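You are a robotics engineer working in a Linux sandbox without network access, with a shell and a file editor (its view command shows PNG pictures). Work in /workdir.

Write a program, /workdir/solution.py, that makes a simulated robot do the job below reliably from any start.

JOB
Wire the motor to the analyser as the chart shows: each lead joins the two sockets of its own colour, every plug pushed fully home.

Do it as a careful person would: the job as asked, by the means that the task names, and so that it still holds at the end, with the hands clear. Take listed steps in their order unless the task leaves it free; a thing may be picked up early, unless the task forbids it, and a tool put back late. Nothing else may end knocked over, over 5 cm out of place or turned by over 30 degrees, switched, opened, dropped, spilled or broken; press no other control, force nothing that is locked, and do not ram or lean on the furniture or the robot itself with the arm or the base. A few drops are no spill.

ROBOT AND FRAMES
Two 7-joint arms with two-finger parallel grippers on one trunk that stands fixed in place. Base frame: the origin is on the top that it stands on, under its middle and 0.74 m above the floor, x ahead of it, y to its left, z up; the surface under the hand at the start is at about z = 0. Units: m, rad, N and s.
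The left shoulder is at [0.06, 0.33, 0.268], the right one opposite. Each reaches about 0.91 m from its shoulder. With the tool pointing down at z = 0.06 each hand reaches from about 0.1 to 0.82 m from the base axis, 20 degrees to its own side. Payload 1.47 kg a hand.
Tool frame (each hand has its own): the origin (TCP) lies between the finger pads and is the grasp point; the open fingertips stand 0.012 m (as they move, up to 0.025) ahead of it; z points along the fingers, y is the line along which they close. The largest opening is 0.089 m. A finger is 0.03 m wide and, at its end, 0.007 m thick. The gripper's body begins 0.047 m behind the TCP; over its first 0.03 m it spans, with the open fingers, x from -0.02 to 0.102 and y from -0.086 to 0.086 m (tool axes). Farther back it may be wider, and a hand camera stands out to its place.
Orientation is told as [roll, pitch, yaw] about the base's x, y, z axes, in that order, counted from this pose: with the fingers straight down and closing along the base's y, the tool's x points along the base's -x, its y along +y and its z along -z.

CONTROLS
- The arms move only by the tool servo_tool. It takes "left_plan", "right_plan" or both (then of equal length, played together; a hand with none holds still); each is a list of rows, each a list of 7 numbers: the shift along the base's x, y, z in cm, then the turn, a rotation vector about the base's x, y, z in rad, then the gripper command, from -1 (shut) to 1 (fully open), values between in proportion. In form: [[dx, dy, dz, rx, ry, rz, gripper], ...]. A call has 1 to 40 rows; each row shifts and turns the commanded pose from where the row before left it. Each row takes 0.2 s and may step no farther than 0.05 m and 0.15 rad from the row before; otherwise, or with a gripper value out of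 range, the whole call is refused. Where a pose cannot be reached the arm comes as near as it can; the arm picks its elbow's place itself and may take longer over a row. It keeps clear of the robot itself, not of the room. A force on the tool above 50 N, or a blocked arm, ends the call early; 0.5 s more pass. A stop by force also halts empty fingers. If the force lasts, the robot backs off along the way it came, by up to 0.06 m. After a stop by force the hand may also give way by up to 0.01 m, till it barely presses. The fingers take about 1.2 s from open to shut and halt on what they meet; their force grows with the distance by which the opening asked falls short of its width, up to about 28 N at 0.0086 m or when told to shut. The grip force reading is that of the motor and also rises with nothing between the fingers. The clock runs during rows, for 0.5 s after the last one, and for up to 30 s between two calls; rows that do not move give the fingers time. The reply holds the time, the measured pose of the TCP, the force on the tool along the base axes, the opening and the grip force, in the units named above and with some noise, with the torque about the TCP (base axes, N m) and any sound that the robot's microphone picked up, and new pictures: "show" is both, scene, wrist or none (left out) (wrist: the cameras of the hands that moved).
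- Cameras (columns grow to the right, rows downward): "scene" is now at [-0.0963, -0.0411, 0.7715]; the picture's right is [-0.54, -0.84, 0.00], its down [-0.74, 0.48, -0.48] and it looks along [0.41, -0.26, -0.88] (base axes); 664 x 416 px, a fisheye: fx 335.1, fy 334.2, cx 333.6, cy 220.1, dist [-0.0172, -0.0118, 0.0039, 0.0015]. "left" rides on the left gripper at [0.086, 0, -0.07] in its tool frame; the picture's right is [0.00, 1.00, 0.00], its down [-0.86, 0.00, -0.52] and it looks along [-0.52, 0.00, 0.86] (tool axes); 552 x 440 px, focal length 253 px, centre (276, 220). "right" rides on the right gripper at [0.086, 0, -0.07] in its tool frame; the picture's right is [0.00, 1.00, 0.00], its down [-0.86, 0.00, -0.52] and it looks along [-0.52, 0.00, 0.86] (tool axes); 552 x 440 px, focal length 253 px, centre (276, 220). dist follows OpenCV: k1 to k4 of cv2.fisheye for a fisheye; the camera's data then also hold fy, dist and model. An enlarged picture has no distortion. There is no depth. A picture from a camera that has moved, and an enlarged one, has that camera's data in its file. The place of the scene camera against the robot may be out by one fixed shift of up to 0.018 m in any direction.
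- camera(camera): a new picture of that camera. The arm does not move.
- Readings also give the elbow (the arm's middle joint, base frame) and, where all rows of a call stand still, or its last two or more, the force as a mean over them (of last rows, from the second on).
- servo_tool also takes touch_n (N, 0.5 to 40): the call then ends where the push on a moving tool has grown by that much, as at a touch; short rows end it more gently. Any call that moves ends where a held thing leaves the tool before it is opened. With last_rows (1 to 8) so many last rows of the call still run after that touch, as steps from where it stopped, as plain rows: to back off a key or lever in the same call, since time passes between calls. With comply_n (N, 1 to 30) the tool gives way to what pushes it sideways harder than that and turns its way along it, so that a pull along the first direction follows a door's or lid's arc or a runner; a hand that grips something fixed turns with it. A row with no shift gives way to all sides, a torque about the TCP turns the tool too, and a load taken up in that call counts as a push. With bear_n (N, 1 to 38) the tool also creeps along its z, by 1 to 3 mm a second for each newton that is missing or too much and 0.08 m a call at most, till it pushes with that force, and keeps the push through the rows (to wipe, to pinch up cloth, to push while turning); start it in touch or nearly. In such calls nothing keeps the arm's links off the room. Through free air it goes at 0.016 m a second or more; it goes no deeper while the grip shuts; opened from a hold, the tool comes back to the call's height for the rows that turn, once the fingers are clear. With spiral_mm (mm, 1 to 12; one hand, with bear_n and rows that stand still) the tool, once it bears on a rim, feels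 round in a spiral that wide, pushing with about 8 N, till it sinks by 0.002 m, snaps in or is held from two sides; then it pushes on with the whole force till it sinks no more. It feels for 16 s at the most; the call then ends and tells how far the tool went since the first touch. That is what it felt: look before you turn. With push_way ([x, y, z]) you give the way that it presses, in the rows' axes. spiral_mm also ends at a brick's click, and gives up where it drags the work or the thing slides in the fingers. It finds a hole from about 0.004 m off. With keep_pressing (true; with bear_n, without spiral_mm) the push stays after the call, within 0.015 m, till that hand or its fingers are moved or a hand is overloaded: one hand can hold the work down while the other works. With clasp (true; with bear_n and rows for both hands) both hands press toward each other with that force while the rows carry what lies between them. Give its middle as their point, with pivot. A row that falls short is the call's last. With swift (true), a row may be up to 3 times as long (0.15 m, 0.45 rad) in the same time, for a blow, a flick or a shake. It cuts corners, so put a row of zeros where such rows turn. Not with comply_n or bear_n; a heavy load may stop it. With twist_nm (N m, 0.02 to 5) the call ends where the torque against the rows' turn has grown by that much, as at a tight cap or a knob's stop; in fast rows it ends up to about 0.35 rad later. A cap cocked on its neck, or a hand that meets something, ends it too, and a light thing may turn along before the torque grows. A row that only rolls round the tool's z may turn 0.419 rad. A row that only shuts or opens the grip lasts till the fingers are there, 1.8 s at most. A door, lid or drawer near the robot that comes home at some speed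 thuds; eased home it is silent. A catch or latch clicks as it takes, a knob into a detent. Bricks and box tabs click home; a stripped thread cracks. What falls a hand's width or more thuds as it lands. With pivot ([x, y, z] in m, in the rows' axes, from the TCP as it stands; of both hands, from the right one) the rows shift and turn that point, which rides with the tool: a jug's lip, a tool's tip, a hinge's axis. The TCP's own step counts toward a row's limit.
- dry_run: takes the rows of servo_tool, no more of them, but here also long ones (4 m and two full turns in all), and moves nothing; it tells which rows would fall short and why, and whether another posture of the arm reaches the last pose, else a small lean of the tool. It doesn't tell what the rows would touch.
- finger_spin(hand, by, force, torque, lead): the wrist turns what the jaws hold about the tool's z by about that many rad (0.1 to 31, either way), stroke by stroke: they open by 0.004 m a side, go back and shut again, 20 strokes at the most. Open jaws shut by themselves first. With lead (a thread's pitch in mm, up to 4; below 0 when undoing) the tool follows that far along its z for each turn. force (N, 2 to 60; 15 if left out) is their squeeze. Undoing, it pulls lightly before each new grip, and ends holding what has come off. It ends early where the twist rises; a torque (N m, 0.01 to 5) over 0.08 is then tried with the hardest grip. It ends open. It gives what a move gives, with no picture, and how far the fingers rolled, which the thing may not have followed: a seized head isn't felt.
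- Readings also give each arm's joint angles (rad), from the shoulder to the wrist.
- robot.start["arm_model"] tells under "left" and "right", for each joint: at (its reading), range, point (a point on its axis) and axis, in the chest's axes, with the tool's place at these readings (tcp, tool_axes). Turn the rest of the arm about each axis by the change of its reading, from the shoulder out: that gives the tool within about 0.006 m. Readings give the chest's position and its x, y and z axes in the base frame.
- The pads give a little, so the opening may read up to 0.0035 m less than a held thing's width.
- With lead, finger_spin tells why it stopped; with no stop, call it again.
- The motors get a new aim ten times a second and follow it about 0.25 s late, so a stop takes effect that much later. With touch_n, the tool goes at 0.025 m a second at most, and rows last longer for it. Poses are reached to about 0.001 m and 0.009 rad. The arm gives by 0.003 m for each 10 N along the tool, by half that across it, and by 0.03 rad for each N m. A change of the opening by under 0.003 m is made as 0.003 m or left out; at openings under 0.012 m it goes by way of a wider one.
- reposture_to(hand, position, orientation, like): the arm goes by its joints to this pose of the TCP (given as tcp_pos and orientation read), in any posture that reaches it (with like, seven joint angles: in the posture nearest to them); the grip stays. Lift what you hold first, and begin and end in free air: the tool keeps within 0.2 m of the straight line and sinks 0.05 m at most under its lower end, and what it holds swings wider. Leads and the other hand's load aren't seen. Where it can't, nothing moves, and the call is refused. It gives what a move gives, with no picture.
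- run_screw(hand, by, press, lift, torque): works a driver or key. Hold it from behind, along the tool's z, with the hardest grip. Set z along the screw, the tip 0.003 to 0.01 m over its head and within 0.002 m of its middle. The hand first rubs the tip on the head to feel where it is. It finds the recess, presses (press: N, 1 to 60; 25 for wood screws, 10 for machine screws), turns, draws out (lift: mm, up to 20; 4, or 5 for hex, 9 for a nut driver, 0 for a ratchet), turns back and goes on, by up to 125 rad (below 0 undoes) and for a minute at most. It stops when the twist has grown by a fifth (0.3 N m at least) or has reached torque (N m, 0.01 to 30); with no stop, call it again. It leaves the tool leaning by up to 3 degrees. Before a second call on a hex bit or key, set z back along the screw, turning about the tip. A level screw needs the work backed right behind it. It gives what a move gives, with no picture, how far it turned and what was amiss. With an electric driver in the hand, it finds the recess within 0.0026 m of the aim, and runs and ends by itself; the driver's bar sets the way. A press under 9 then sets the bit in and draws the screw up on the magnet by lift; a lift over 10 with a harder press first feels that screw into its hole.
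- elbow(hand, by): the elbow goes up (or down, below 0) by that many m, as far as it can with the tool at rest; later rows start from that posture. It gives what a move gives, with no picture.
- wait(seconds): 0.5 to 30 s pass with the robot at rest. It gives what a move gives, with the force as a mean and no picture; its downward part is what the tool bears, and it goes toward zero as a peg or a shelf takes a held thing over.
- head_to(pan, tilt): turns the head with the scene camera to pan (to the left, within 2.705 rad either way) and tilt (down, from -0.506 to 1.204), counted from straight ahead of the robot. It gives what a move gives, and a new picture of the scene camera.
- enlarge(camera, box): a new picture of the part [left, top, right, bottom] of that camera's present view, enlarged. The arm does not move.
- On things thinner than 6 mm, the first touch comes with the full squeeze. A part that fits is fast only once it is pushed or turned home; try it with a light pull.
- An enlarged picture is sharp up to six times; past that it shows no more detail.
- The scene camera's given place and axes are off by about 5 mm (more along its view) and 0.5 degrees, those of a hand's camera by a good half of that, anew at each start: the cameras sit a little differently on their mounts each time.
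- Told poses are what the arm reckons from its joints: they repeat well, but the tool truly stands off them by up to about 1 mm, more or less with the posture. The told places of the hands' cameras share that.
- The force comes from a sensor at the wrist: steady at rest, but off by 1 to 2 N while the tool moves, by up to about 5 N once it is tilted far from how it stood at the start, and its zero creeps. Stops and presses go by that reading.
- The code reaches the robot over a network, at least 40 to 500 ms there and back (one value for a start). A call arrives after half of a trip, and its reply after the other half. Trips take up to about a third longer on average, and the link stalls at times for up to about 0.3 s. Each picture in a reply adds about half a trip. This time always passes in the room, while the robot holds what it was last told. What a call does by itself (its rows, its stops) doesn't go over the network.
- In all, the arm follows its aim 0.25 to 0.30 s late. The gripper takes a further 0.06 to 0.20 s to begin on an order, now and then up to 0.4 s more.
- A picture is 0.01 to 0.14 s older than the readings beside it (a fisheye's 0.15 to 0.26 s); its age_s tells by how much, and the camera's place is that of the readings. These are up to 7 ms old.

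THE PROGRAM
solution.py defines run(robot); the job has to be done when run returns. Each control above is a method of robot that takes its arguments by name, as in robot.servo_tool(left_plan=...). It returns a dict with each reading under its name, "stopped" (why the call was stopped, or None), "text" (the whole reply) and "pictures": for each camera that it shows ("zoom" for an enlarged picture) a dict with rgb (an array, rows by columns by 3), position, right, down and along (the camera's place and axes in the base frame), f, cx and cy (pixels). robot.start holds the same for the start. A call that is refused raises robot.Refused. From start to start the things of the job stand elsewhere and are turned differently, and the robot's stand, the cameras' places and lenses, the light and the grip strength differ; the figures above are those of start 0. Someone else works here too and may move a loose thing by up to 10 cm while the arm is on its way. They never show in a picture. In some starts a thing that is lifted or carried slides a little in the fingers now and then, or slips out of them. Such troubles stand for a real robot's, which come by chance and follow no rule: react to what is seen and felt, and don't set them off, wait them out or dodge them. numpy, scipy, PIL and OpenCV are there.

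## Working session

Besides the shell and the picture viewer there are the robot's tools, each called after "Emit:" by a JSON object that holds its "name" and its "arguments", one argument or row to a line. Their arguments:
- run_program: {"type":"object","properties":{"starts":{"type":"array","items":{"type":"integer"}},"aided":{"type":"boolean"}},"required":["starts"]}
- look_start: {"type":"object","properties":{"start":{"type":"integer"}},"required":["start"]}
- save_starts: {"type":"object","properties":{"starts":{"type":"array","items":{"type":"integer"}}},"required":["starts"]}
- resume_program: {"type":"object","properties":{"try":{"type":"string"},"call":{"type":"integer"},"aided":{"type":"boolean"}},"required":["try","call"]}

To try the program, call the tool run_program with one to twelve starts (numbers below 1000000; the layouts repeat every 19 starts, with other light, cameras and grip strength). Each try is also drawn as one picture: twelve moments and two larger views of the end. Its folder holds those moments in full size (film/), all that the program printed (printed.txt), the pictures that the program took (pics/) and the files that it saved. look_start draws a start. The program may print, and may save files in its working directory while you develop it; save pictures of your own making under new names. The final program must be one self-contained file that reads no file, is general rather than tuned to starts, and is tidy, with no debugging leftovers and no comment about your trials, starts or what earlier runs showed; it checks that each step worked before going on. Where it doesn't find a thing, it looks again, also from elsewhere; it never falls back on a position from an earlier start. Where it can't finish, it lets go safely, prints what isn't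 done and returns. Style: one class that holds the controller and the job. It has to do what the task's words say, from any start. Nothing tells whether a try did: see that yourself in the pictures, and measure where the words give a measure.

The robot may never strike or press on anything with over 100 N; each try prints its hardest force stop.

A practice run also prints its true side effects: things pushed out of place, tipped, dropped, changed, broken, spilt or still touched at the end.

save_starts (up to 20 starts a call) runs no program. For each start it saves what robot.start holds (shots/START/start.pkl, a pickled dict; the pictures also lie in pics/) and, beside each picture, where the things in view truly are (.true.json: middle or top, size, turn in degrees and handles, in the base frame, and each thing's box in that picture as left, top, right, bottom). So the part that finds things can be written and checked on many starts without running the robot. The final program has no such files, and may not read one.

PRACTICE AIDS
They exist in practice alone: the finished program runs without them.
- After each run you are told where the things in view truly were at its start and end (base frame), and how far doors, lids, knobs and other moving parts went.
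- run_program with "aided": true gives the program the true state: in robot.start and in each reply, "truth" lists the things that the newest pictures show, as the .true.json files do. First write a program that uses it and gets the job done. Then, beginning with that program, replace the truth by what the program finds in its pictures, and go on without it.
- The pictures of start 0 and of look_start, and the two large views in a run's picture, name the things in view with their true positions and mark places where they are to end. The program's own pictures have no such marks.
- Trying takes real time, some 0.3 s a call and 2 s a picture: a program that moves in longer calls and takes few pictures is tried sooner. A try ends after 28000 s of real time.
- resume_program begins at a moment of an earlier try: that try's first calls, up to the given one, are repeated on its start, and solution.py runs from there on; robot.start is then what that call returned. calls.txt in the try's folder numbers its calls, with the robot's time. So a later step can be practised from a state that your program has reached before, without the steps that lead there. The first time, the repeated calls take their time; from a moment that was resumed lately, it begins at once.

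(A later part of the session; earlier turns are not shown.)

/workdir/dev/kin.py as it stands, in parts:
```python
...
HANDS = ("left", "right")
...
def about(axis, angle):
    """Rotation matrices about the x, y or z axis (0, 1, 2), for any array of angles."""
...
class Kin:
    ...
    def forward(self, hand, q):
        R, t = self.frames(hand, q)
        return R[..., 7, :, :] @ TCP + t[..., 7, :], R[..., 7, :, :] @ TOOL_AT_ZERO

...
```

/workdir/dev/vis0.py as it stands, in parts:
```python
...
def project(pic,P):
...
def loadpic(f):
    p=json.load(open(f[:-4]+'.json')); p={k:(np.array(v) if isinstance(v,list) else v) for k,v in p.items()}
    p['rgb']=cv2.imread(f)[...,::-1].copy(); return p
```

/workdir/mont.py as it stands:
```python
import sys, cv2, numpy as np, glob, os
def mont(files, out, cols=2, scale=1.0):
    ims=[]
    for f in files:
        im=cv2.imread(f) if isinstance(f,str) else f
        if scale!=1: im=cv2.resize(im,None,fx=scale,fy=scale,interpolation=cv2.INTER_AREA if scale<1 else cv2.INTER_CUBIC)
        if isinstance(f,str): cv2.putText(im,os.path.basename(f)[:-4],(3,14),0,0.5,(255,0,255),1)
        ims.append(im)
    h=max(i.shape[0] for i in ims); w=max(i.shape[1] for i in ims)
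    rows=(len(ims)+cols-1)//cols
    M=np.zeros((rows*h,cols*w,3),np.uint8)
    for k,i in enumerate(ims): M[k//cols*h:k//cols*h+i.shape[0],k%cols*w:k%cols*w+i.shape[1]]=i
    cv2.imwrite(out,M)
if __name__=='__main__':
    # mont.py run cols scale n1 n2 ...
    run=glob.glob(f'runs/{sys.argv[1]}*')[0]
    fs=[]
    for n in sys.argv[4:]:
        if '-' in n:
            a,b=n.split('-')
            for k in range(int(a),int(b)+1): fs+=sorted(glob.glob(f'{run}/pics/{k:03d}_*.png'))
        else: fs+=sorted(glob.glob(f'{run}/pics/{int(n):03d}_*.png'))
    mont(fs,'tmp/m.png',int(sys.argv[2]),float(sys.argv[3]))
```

Emit:
{"name": "resume_program", "arguments": {
  "try": "009_start19",
  "call": 123,
  "aided": true
}}

```text
start 19: the program ran to its end; ended at 158 s after 23 calls; force stops 0; side effects: none; picture: runs/012_start19/film.png
truly, at the start (base frame, m): blue phase lead middle [0.315, -0.232, 0.004]; blue phase plug middle [0.255, -0.146, 0.006], turned 81.0 degrees; blue phase plug middle [0.248, -0.187, 0.006], turned 81.0 degrees; yellow phase lead middle [0.308, 0.246, 0.003]; yellow phase plug middle [0.211, 0.294, 0.006], turned 75.0 degrees; yellow phase plug middle [0.2, 0.253, 0.006], turned 75.0 degrees; orange phase lead middle [0.301, 0.138, 0.003]; orange phase plug middle [0.194, 0.155, 0.006], turned 92.0 degrees; orange phase plug middle [0.196, 0.113, 0.006], turned 92.0 degrees; sensor lead middle [0.254, -0.234, 0.003]; sensor plug middle [0.153, -0.196, 0.006], turned 102.0 degrees; sensor plug middle [0.161, -0.237, 0.006], turned 102.0 degrees; motor test rig middle [0.375, -0.053, 0.027], turned -91.0 degrees; wiring chart middle [0.613, -0.073, 0.133], turned -101.0 degrees
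truly, at the end (base frame, m): blue phase lead middle [0.319, -0.23, 0.005]; blue phase plug middle [0.255, -0.146, 0.006], turned 80.0 degrees; blue phase plug middle [0.251, -0.189, 0.007], turned 84.0 degrees; yellow phase lead middle [0.308, 0.246, 0.003]; yellow phase plug middle [0.211, 0.294, 0.006], turned 75.0 degrees; yellow phase plug middle [0.2, 0.253, 0.006], turned 75.0 degrees; orange phase lead middle [0.315, 0.095, 0.091]; orange phase plug middle [0.34, 0.012, 0.055], turned -90.0 degrees; orange phase plug middle [0.209, 0.098, 0.009], turned -103.0 degrees; sensor lead middle [0.242, -0.067, 0.074]; sensor plug middle [0.339, -0.084, 0.058], turned -91.0 degrees; sensor plug middle [0.168, -0.16, 0.008], turned -51.0 degrees; motor test rig middle [0.375, -0.053, 0.027], turned -91.0 degrees; wiring chart middle [0.613, -0.073, 0.133], turned -101.0 degrees
0.183, -0.147, 0.012], [0.34, -0.085, 0.081], [0.287, -0.057, 0.113]], 'top_z': 0.115}
  T {'name': 'sensor plug', 'centre': [0.339, -0.084, 0.061], 'yaw': -91.0, 'tilt': 2, 'foot_top_z': [0.039, 0.083]}
  T {'name': 'sensor plug', 'centre': [0.167, -0.16, 0.008], 'yaw': -51.0, 'tilt': 79, 'foot_top_z': [-0.002, 0.018]}
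0 [0.3617, -0.0851, 0.0762] [-0.002, -0.669, 3.112] [-1.4, 0.1, 6.3] [-0.01, 0.14, 0.01] None []
1 [0.3618, -0.0851, 0.0762] [-0.002, -0.67, 3.112] [-2.1, -0.3, 9.2] [-0.01, 0.21, 0.02] None []
2 [0.362, -0.0851, 0.076] [-0.002, -0.675, 3.114] [-3.3, -0.9, 14.2] [-0.05, 0.39, 0.06] None []
3 [0.3616, -0.085, 0.0735] [0.0, -0.67, 3.112] [-2.9, -0.4, 10.1] [-0.02, 0.17, 0.03] None ['heard: snap']
4 [0.3616, -0.085, 0.0734] [0.0, -0.672, 3.112] [-4.1, -0.9, 14.8] [-0.06, 0.21, 0.04] None []
5 [0.3616, -0.085, 0.0734] [-0.002, -0.674, 3.112] [-6.0, -1.7, 20.5] [-0.09, 0.26, 0.04] None []
6 [0.3617, -0.085, 0.0734] [-0.002, -0.674, 3.112] [-7.0, -2.2, 23.5] [-0.09, 0.28, 0.03] None []
7 [0.3617, -0.085, 0.0733] [-0.002, -0.675, 3.112] [-8.8, -3.0, 29.2] [-0.11, 0.31, 0.02] None []
  T {'name': 'sensor lead', 'centre': [0.242, -0.067, 0.074], 'corners': [[0.199, -0.021, 0.078], [0.183, -0.147, 0.012], [0.341, -0.084, 0.083], [0.283, -0.055, 0.11]], 'top_z': 0.113}
  T {'name': 'sensor plug', 'centre': [0.34, -0.084, 0.058], 'yaw': -91.0, 'tilt': 3, 'foot_top_z': [0.036, 0.08]}
  T {'name': 'sensor plug', 'centre': [0.168, -0.16, 0.008], 'yaw': -51.0, 'tilt': 80, 'foot_top_z': [-0.002, 0.018]}
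right [ 0.3617 -0.085   0.0733] -> [0.3616, -0.085, 0.0735] [0.0, -0.672, 3.112] F [-0.3, -0.1, 0.7] w 0.0241 0.6 None 154.7 q [-1.716, -0.778, 2.042, 1.936, 0.815, 1.658, -0.045] 1.5
right [ 0.3989 -0.0861  0.1205] -> [0.399, -0.086, 0.1105] [0.0, -0.663, 3.112] F [-0.2, 0.1, 0.1] w 0.0241 0.1 None 156.0 q [-1.808, -0.787, 2.03, 1.778, 0.777, 1.765, -0.024] 1.2
right [ 0.3989 -0.1861  0.2205] -> [0.3989, -0.1866, 0.2204] [-0.003, -0.666, 3.112] F [0.2, 0.3, 0.5] w 0.0241 0.1 None 157.7 q [-1.773, -0.578, 1.794, 1.805, 0.522, 1.916, -0.115] 1.2
  T {'name': 'sensor lead', 'centre': [0.242, -0.067, 0.074], 'corners': [[0.199, -0.021, 0.078], [0.183, -0.147, 0.012], [0.341, -0.084, 0.083], [0.284, -0.054, 0.109]], 'top_z': 0.113}
  T {'name': 'sensor plug', 'centre': [0.339, -0.084, 0.058], 'yaw': -91.0, 'tilt': 3, 'foot_top_z': [0.036, 0.08]}
  T {'name': 'sensor plug', 'centre': [0.168, -0.16, 0.008], 'yaw': -51.0, 'tilt': 80, 'foot_top_z': [-0.002, 0.018]}
```

```bash
cd /workdir; head -28 runs/012_start19/printed.txt | cut -c1-500; ls runs/012_start19/pics;  python3 - <<'E'
import sys; sys.path.insert(0,'.')
from mont import mont
import glob
f=sorted(glob.glob('runs/012_start19/pics/*.png'))
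mont([x for x in f if 'zoom' in x][-2:]+[x for x in f if 'right' in x][-2:],'tmp/m.png',2,1)
E
```

```text
-0.8 2 [0.3584, -0.083, 0.0821] [-0.3, 0.5, 0.5] [-0.04, 0.0, 0.04] True []
t: 140.0
left_tcp_pos: [0.3597, 0.2498, 0.2796]
left_orientation: [-0.004, -0.295, -3.14]
left_ft_force: [0.2, 0.2, 0.1]
left_mean force: [0.23, 0.28, 0.12]
left_torque: [-0.03, 0.02, 0.03]
left_width: 0.0194
left_grip_force: 0.0
left_joint angles: [-0.211, -0.347, 0.365, 2.183, 0.154, 1.58, 0.094]
left_elbow: [0.0121, 0.3, 0.5601]
right_tcp_pos: [0.3615, -0.0851, 0.0763]
right_orientation: [0.0, -0.663, 3.112]
right_ft_force: [0.1, 0.7, 1.1]
right_mean force: [-0.44, 0.57, 8.61]
right_torque: [-0.01, -0.02, 0.01]
right_width: 0.0173
right_grip_force: 28.2
right_joint angles: [-1.703, -0.766, 2.032, 1.944, 0.81, 1.651, -0.04]
right_elbow: [0.136, -0.118, 0.463]
right joints allow a turn about the tool's z of: [3.316, -3.316]
the right tool went since the first touch: [0.0028, -0.0022, -0.0056]
chest position: [0.0, 0.0001, 0.2682]
chest axes: [[1.0, 0.0, 0.0], [0.0, 1.0, 0.0], [0.0, 0.0, 1.0]]
head pan, tilt: [0.0, 1.148]
stopped in row 10 (right hand): it sank and bears again, or is held from two sides; the commanded pose is now the measured one
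  T {'name': 'sensor lead', 'centre': [0.242, -0.067, 0.075], 'corners': [[0.198, -0.022, 0.08], [0.183, -0.147, 0.012], [0.34, -0.085, 0.081], [0.287, -0.057, 0.113]], 'top_z': 0.115}
  T {'name': 'sensor plug', 'centre': [0.339, -0.084, 0.061], 'yaw': -91.0, 'tilt': 2, 'foot_top_z': [0.039, 0.083]}
148_scene.json
148_scene.png
155_scene.json
155_scene.png
165_right.json
165_right.png
166_zoom.json
166_zoom.png
167_scene.json
167_scene.png
169_right.json
169_right.png
169_scene.json
169_scene.png
170_right.json
170_right.png
170_scene.json
170_scene.png
171_scene.json
171_scene.png
172_zoom.json
172_zoom.png
173_scene.json
173_scene.png
```

View /workdir/tmp/m.png

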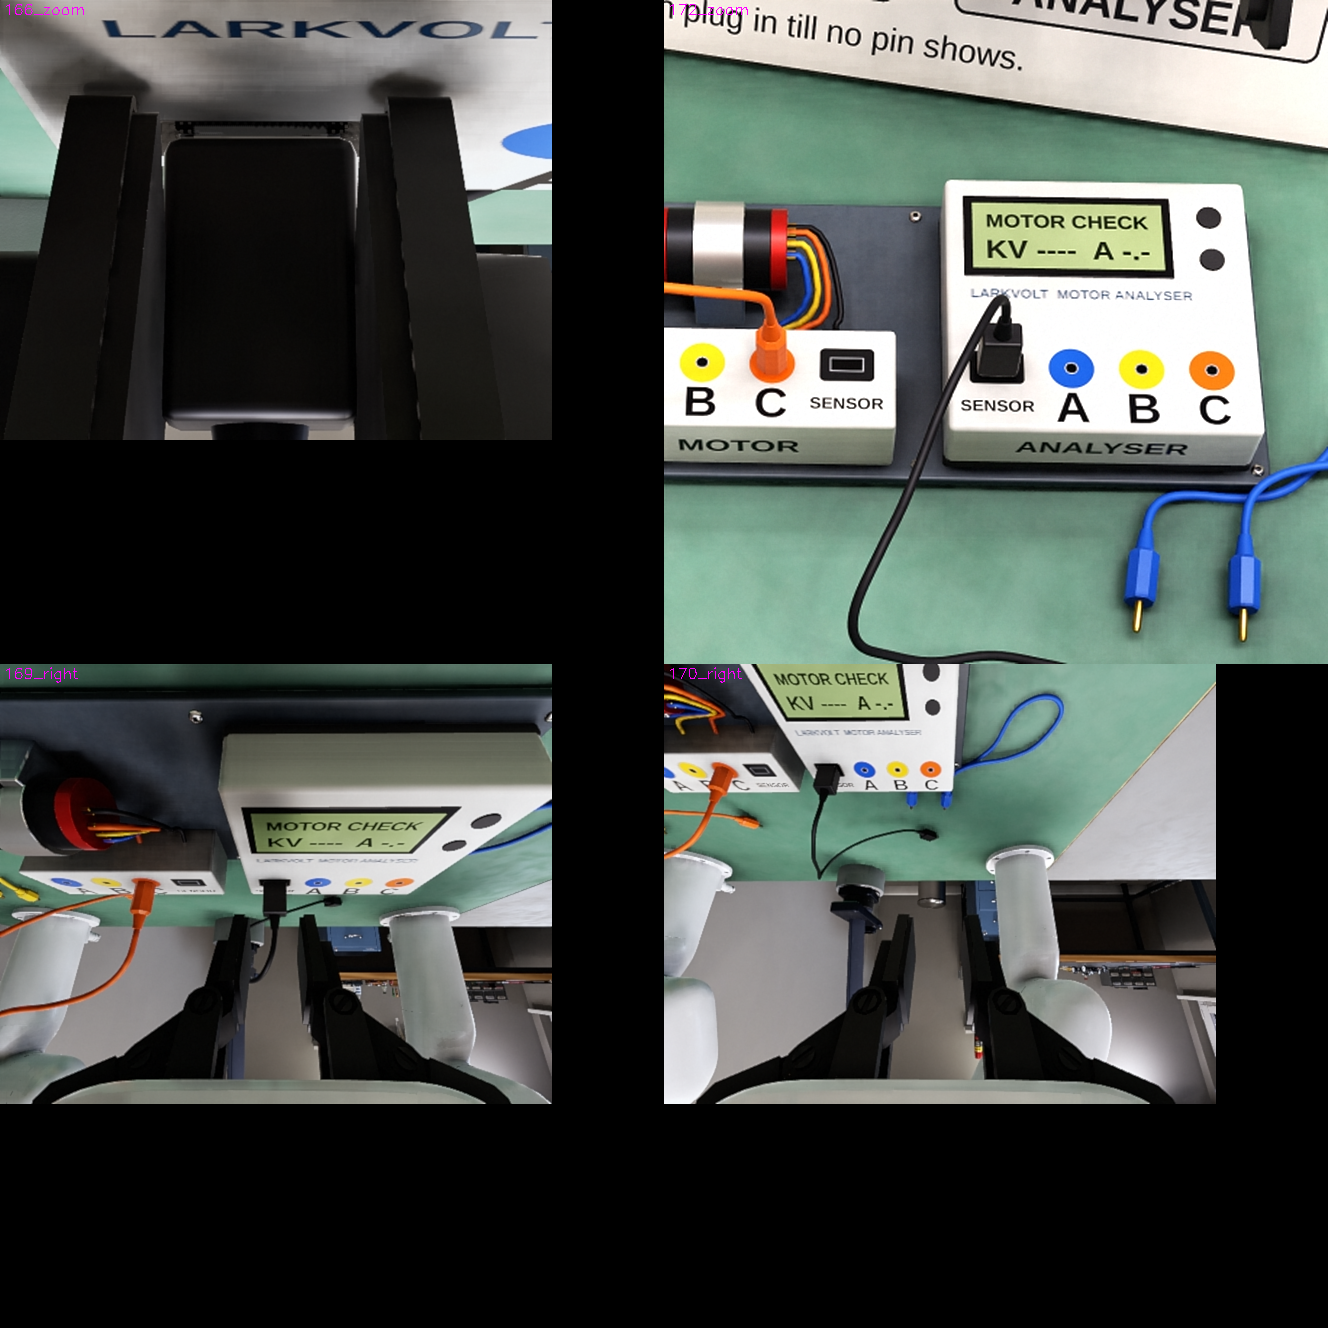

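```bash
cd /workdir; python3 - <<'E'
import sys,pickle,json; sys.path.insert(0,'dev')
from kin import *
np.set_printoptions(precision=2,suppress=True,linewidth=200)
for s in range(19):
    st=pickle.load(open(f'shots/{s}/start.pkl','rb')); k=Kin(st)
    print(s,*[ (np.array(st[h+'_tcp_pos']),np.array(st[h+'_joint angles'])) for h in HANDS][0:2], np.round(st['chest position'],3), np.round(st['pictures']['scene']['position'],2))
print(k.limits)
print([x for x in st.keys()]); print({a:b for a,b in st['pictures']['scene'].items() if a!='rgb'}); print({a:b for a,b in st['pictures']['left'].items() if a!='rgb'})
for h,q in (('left',[0,-0.5,0,1.9,0,1.6,-2.8]),('left',[0,-0.7,0,1.7,0,1.7,-1.5]),('right',[0,-0.7,0,1.7,0,1.7,-1.5])):
    print(k.forward(h,q))
E
cat shots/3/pics/*scene*.true.json | head -c 3000; ls shots/3 shots/3/pics
```

```text
0 (array([0.45, 0.1 , 0.28]), array([ 0.45, -0.09,  0.07,  2.  ,  0.01,  1.23, -2.62])) (array([ 0.36, -0.16,  0.34]), array([ 1.09, -0.52, -0.43,  2.16, -0.21,  1.47, -2.41])) [0.   0.   0.27] [-0.1  -0.04  0.77]
1 (array([0.36, 0.14, 0.32]), array([ 1.07, -0.46, -0.41,  2.16, -0.18,  1.4 , -2.41])) (array([ 0.44, -0.28,  0.26]), array([ 1.24, -0.58, -0.93,  2.24, -0.47,  1.3 , -2.61])) [ 0.   -0.    0.27] [-0.1   0.02  0.76]
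2 (array([0.37, 0.13, 0.34]), array([ 1.07, -0.43, -0.4 ,  2.1 , -0.16,  1.44, -2.42])) (array([ 0.43, -0.18,  0.28]), array([ 1.43, -0.47, -0.87,  2.17, -0.37,  1.31, -2.43])) [-0.   -0.    0.27] [-0.1   0.03  0.76]
3 (array([0.42, 0.19, 0.31]), array([ 0.67, -0.33, -0.26,  2.12, -0.09,  1.35, -2.7 ])) (array([ 0.37, -0.11,  0.31]), array([ 0.85, -0.34, -0.21,  2.13, -0.07,  1.35, -2.48])) [0.   0.   0.27] [-0.08  0.01  0.77]
4 (array([0.37, 0.12, 0.34]), array([ 1.06, -0.37, -0.38,  2.06, -0.14,  1.43, -2.42])) (array([ 0.34, -0.2 ,  0.36]), array([ 1.11, -0.68, -0.45,  2.18, -0.27,  1.58, -2.39])) [-0.   -0.    0.27] [-0.08 -0.03  0.79]
5 (array([0.4 , 0.24, 0.31]), array([ 0.63, -0.47, -0.29,  2.24, -0.13,  1.36, -2.75])) (array([ 0.36, -0.14,  0.36]), array([ 1.02, -0.44, -0.36,  2.06, -0.15,  1.49, -2.44])) [-0.   -0.    0.27] [-0.1  -0.03  0.76]
6 (array([0.46, 0.03, 0.26]), array([ 0.41,  0.08,  0.24,  1.84, -0.02,  1.22, -2.49])) (array([ 0.46, -0.32,  0.27]), array([ 1.25, -0.55, -1.  ,  2.17, -0.47,  1.31, -2.7 ])) [ 0.   -0.    0.27] [-0.08 -0.05  0.79]
7 (array([0.42, 0.2 , 0.26]), array([ 1.46, -0.59, -0.92,  2.25, -0.48,  1.31, -2.37])) (array([ 0.38, -0.1 ,  0.32]), array([ 0.83, -0.31, -0.18,  2.07, -0.05,  1.37, -2.47])) [0.   0.   0.27] [-0.1  -0.    0.76]
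8 (array([0.38, 0.1 , 0.31]), array([ 0.85, -0.29, -0.19,  2.11, -0.06,  1.32, -2.46])) (array([ 0.35, -0.17,  0.35]), array([ 1.1 , -0.55, -0.43,  2.13, -0.22,  1.52, -2.41])) [ 0.   -0.    0.27] [-0.09  0.    0.77]
9 (array([0.36, 0.16, 0.32]), array([ 1.07, -0.51, -0.42,  2.2 , -0.2 ,  1.42, -2.41])) (array([ 0.35, -0.19,  0.36]), array([ 1.07, -0.6 , -0.42,  2.16, -0.23,  1.54, -2.41])) [-0.    0.    0.27] [-0.09 -0.    0.77]
10 (array([0.38, 0.08, 0.29]), array([ 0.73, -0.24, -0.07,  2.12, -0.02,  1.26, -2.47])) (array([ 0.41, -0.22,  0.33]), array([ 1.36, -0.61, -0.78,  2.12, -0.42,  1.49, -2.43])) [ 0.   -0.    0.27] [-0.08  0.03  0.79]
11 (array([0.37, 0.14, 0.36]), array([ 1.06, -0.42, -0.39,  2.05, -0.15,  1.49, -2.42])) (array([ 0.41, -0.22,  0.26]), array([ 1.36, -0.63, -0.85,  2.29, -0.47,  1.33, -2.41])) [-0.   -0.    0.27] [-0.09 -0.    0.77]
12 (array([0.38, 0.11, 0.3 ]), array([ 1.04, -0.34, -0.37,  2.14, -0.13,  1.33, -2.42])) (array([ 0.4 , -0.23,  0.29]), array([ 1.33, -0.68, -0.81,  2.26, -0.48,  1.42, -2.41])) [0.   0.   0.27] [-0.07  0.04  0.79]
13 (array([0.44, 0.15, 0.28]), array([ 0.7 , -0.21, -0.23,  2.09, -0.05,  1.25, -2.65])) (array([ 0.4 , -0.23,  0.3 ]), array([ 1.35, -0.66, -0.8 ,  2.22, -0.46,  1.43, -2.41])) [0.   0.   0.27] [-0.1  -0.01  0.76]
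14 (array([0.36, 0.15, 0.35]), array([ 1.07, -0.45, -0.4 ,  2.07, -0.17,  1.49, -2.42])) (array([ 0.42, -0.19,  0.27]), array([ 1.41, -0.53, -0.87,  2.21, -0.41,  1.31, -2.42])) [-0.   -0.    0.27] [-0.1  -0.01  0.76]
15 (array([0.38, 0.11, 0.32]), array([ 0.78, -0.32, -0.14,  2.08, -0.04,  1.37, -2.49])) (array([ 0.39, -0.25,  0.29]), array([ 1.29, -0.74, -0.78,  2.29, -0.5 ,  1.44, -2.41])) [0.   0.   0.27] [-0.09  0.01  0.77]
16 (array([0.34, 0.19, 0.35]), array([ 1.08, -0.64, -0.43,  2.2 , -0.25,  1.54, -2.41])) (array([ 0.45, -0.21,  0.26]), array([ 1.57, -0.57, -1.06,  2.18, -0.51,  1.3 , -2.41])) [0.   0.   0.27] [-0.1   0.03  0.76]
17 (array([0.38, 0.09, 0.31]), array([ 0.65, -0.27, -0.01,  2.09, -0.  ,  1.32, -2.5 ])) (array([ 0.36, -0.16,  0.35]), array([ 1.1 , -0.53, -0.44,  2.13, -0.22,  1.5 , -2.4 ])) [-0.    0.    0.27] [-0.08 -0.05  0.79]
18 (array([0.47, 0.25, 0.29]), array([ 1.29, -0.4 , -0.93,  2.06, -0.33,  1.33, -2.67])) (array([ 0.44, -0.15,  0.29]), array([ 1.45, -0.33, -0.88,  2.07, -0.27,  1.3 , -2.47])) [-0.   -0.    0.27] [-0.09 -0.03  0.77]
{'left': array([[-3.05,  3.05],
       [-2.02,  2.06],
       [-3.05,  3.05],
       [-0.05,  3.16],
       [-3.05,  3.05],
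       [-1.66,  3.11],
       [-3.05,  3.05]]), 'right': array([[-3.05,  3.05],
       [-2.02,  2.06],
       [-3.05,  3.05],
       [-0.05,  3.16],
       [-3.05,  3.05],
       [-1.66,  3.11],
       [-3.05,  3.05]])}
['stopped', 'text', 't', 'left_tcp_pos', 'left_orientation', 'left_ft_force', 'left_torque', 'left_width', 'left_grip_force', 'left_joint angles', 'left_elbow', 'right_tcp_pos', 'right_orientation', 'right_ft_force', 'right_torque', 'right_width', 'right_grip_force', 'right_joint angles', 'right_elbow', 'chest position', 'chest axes', 'head pan, tilt', 'pictures', 'arm_model']
{'position': array([-0.09, -0.03,  0.77]), 'right': array([-0.38, -0.92,  0.  ]), 'down': array([-0.8 ,  0.33, -0.49]), 'along': array([ 0.46, -0.19, -0.87]), 'f': 335.1, 'cx': 333.6, 'cy': 220.1, 'fy': 334.2, 'dist': array([-0.02, -0.01,  0.  ,  0.  ]), 'model': 'fisheye', 'age_s': 0.224}
{'position': array([0.38, 0.25, 0.36]), 'right': array([-0.,  1.,  0.]), 'down': array([0.86, 0.  , 0.52]), 'along': array([ 0.52,  0.  , -0.86]), 'f': 252.6, 'cx': 276.0, 'cy': 220.0, 'age_s': 0.032}
(array([0.4 , 0.33, 0.45]), array([[-0.93, -0.33,  0.14],
       [-0.33,  0.94,  0.  ],
       [-0.13, -0.05, -0.99]]))
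(array([0.33, 0.33, 0.59]), array([[ 0.06, -0.9 ,  0.43],
       [-1.  , -0.07,  0.  ],
       [ 0.03, -0.43, -0.9 ]]))
(array([ 0.33, -0.33,  0.59]), array([[ 0.06,  0.9 ,  0.43],
       [ 1.  , -0.07,  0.  ],
       [ 0.03,  0.43, -0.9 ]]))
{"time_s": 0.0, "things": [{"name": "blue phase lead", "centre": [0.409, -0.27, 0.003], "corners": [[0.324, -0.26, 0.006], [0.471, -0.305, 0.002], [0.481, -0.279, 0.002], [0.338, -0.221, 0.006]], "top_z": 0.006, "box": [448, 202, 476, 249]}, {"name": "blue phase plug", "centre": [0.317, -0.213, 0.006], "size": [0.013, 0.013, 0.048], "yaw": 69.0, "tilt": 90, "foot_top_z": [0.0, 0.013], "box": [441, 242, 448, 257]}, {"name": "blue phase plug", "centre": [0.302, -0.252, 0.006], "size": [0.013, 0.013, 0.048], "yaw": 69.0, "tilt": 90, "foot_top_z": [0.0, 0.013], "box": [456, 248, 462, 264]}, {"name": "yellow phase lead", "centre": [0.446, 0.405, 0.003], "corners": [[0.361, 0.415, 0.006], [0.366, 0.373, 0.006], [0.517, 0.403, 0.002], [0.514, 0.431, 0.002]], "top_z": 0.006, "box": [219, 158, 243, 200]}, {"name": "yellow phase plug", "centre": [0.338, 0.412, 0.006], "size": [0.013, 0.013, 0.048], "yaw": 98.0, "tilt": 90, "foot_top_z": [0.0, 0.013]}, {"name": "yellow phase plug", "centre": [0.344, 0.37, 0.006], "size": [0.013, 0.013, 0.048], "yaw": 98.0, "tilt": 90, "foot_top_z": [0.0, 0.013]}, {"name": "orange phase lead", "centre": [0.383, 0.21, 0.02], "corners": [[0.342, 0.205, 0.006], [0.382, 0.18, 0.018], [0.415, 0.215, 0.016], [0.381, 0.245, 0.045]], "top_z": 0.052, "box": [274, 190, 301, 217]}, {"name": "orange phase plug", "centre": [0.346, 0.253, 0.006], "size": [0.013, 0.013, 0.048], "yaw": 56.0, "tilt": 90, "foot_top_z": [0.0, 0.013], "box": [264, 207, 279, 219]}, {"name": "orange phase plug", "centre": [0.323, 0.218, 0.006], "size":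 [0.013, 0.013, 0.048], "yaw": 56.0, "tilt": 90, "foot_top_z": [0.0, 0.013], "box": [276, 216, 289, 228]}, {"name": "sensor lead", "centre": [0.36, -0.365, 0.003], "corners": [[0.275, -0.348, 0.006], [0.42, -0.408, 0.002], [0.429, -0.38, 0.002], [0.293, -0.31, 0.006]], "top_z": 0.006, "box": [478, 223, 508, 271]}, {"name": "sensor plug", "centre": [0.275, -0.301, 0.006], "size": [0.017, 0.012, 0.043], "yaw": 64.0, "tilt": 90, "foot_top_z": [0.0, 0.012], "box": [470, 262, 480, 276]}, {"name": "sensor plug", "centre": [0.257, -0.339, 0.006], "size": [0.017, 0.012, 0.043], "yaw": 64.0, "tilt": 90, "foot_top_z": [0.0, 0.012], "box": [484, 269, 493, 284]}, {"name": "wiring chart", "centre": [0.531, 0.077, 0.133], "size": [0.42, 0.193, 0.265], "yaw": -88.0, "tilt": 0, "foot_top_z": [0.0, 0.265], "box": [267, 85, 435, 206]}, {"name": "motor test rig", "centre": [0.25, 0.013, 0.027], "size": [0.31, 0.144, 0.053], "yaw": -91.0, "tilt": 0, "foot_top_z": [0.0, 0.053], "box": [287, 224, 418, 299]}]}shots/3:
pics
start.pkl

shots/3/pics:
000_left.json
000_left.png
000_left.true.json
000_right.json
000_right.png
000_right.true.json
000_scene.json
000_scene.png
000_scene.true.json
```

```bash
cd /workdir; python3 - <<'E'
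import sys,pickle,json,glob; sys.path.insert(0,'dev')
from kin import *; from vis0 import *
from mont import mont
ims=[]
for f in ['runs/012_start19/pics/171_scene.png','runs/012_start19/pics/170_right.png']+sorted(glob.glob('runs/00[23]_start0/pics/*_left.png'))[1:3]:
    p=loadpic(f); im=cv2.resize(p['rgb'][...,::-1],None,fx=1.5,fy=1.5)
    def line(a,b,c=(255,0,255)):
        uv=project(p,np.linspace(a,b,20))*1.5
        uv=uv[np.isfinite(uv).all(1)]
        if len(uv): cv2.polylines(im,[np.round(np.clip(uv,-1e4,1e4)).astype(np.int32)],False,c,1)
    def bx(c,h,yaw=0):
        R=about(2,yaw)
        for i in range(3):
            for s in (-1,1):
                for t in (-1,1):
                    a=np.roll([-1,s,t],i); b=np.roll([1,s,t],i)
                    line(c+R@(a*h),c+R@(b*h))
    bx(np.array([0.613,-0.073,0.133]),np.array([0.0965,0.21,0.1325]),np.radians(-11))
    bx(np.array([0,0,0.02]),np.array([0.05,0.05,0.02]))
    bx(np.array([0,0,0.1]),np.array([0.065,0.035,0.01]))
    bx(np.array([0.375,-0.053,0.0265]),np.array([0.072,0.155,0.0265]),np.radians(-1.1))
    ims.append(im); print(f)
mont(ims,'tmp/m.png',2,1)
E
```

```text
runs/012_start19/pics/171_scene.png
runs/012_start19/pics/170_right.png
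runs/002_start0/pics/002_left.png
runs/002_start0/pics/004_left.png
```

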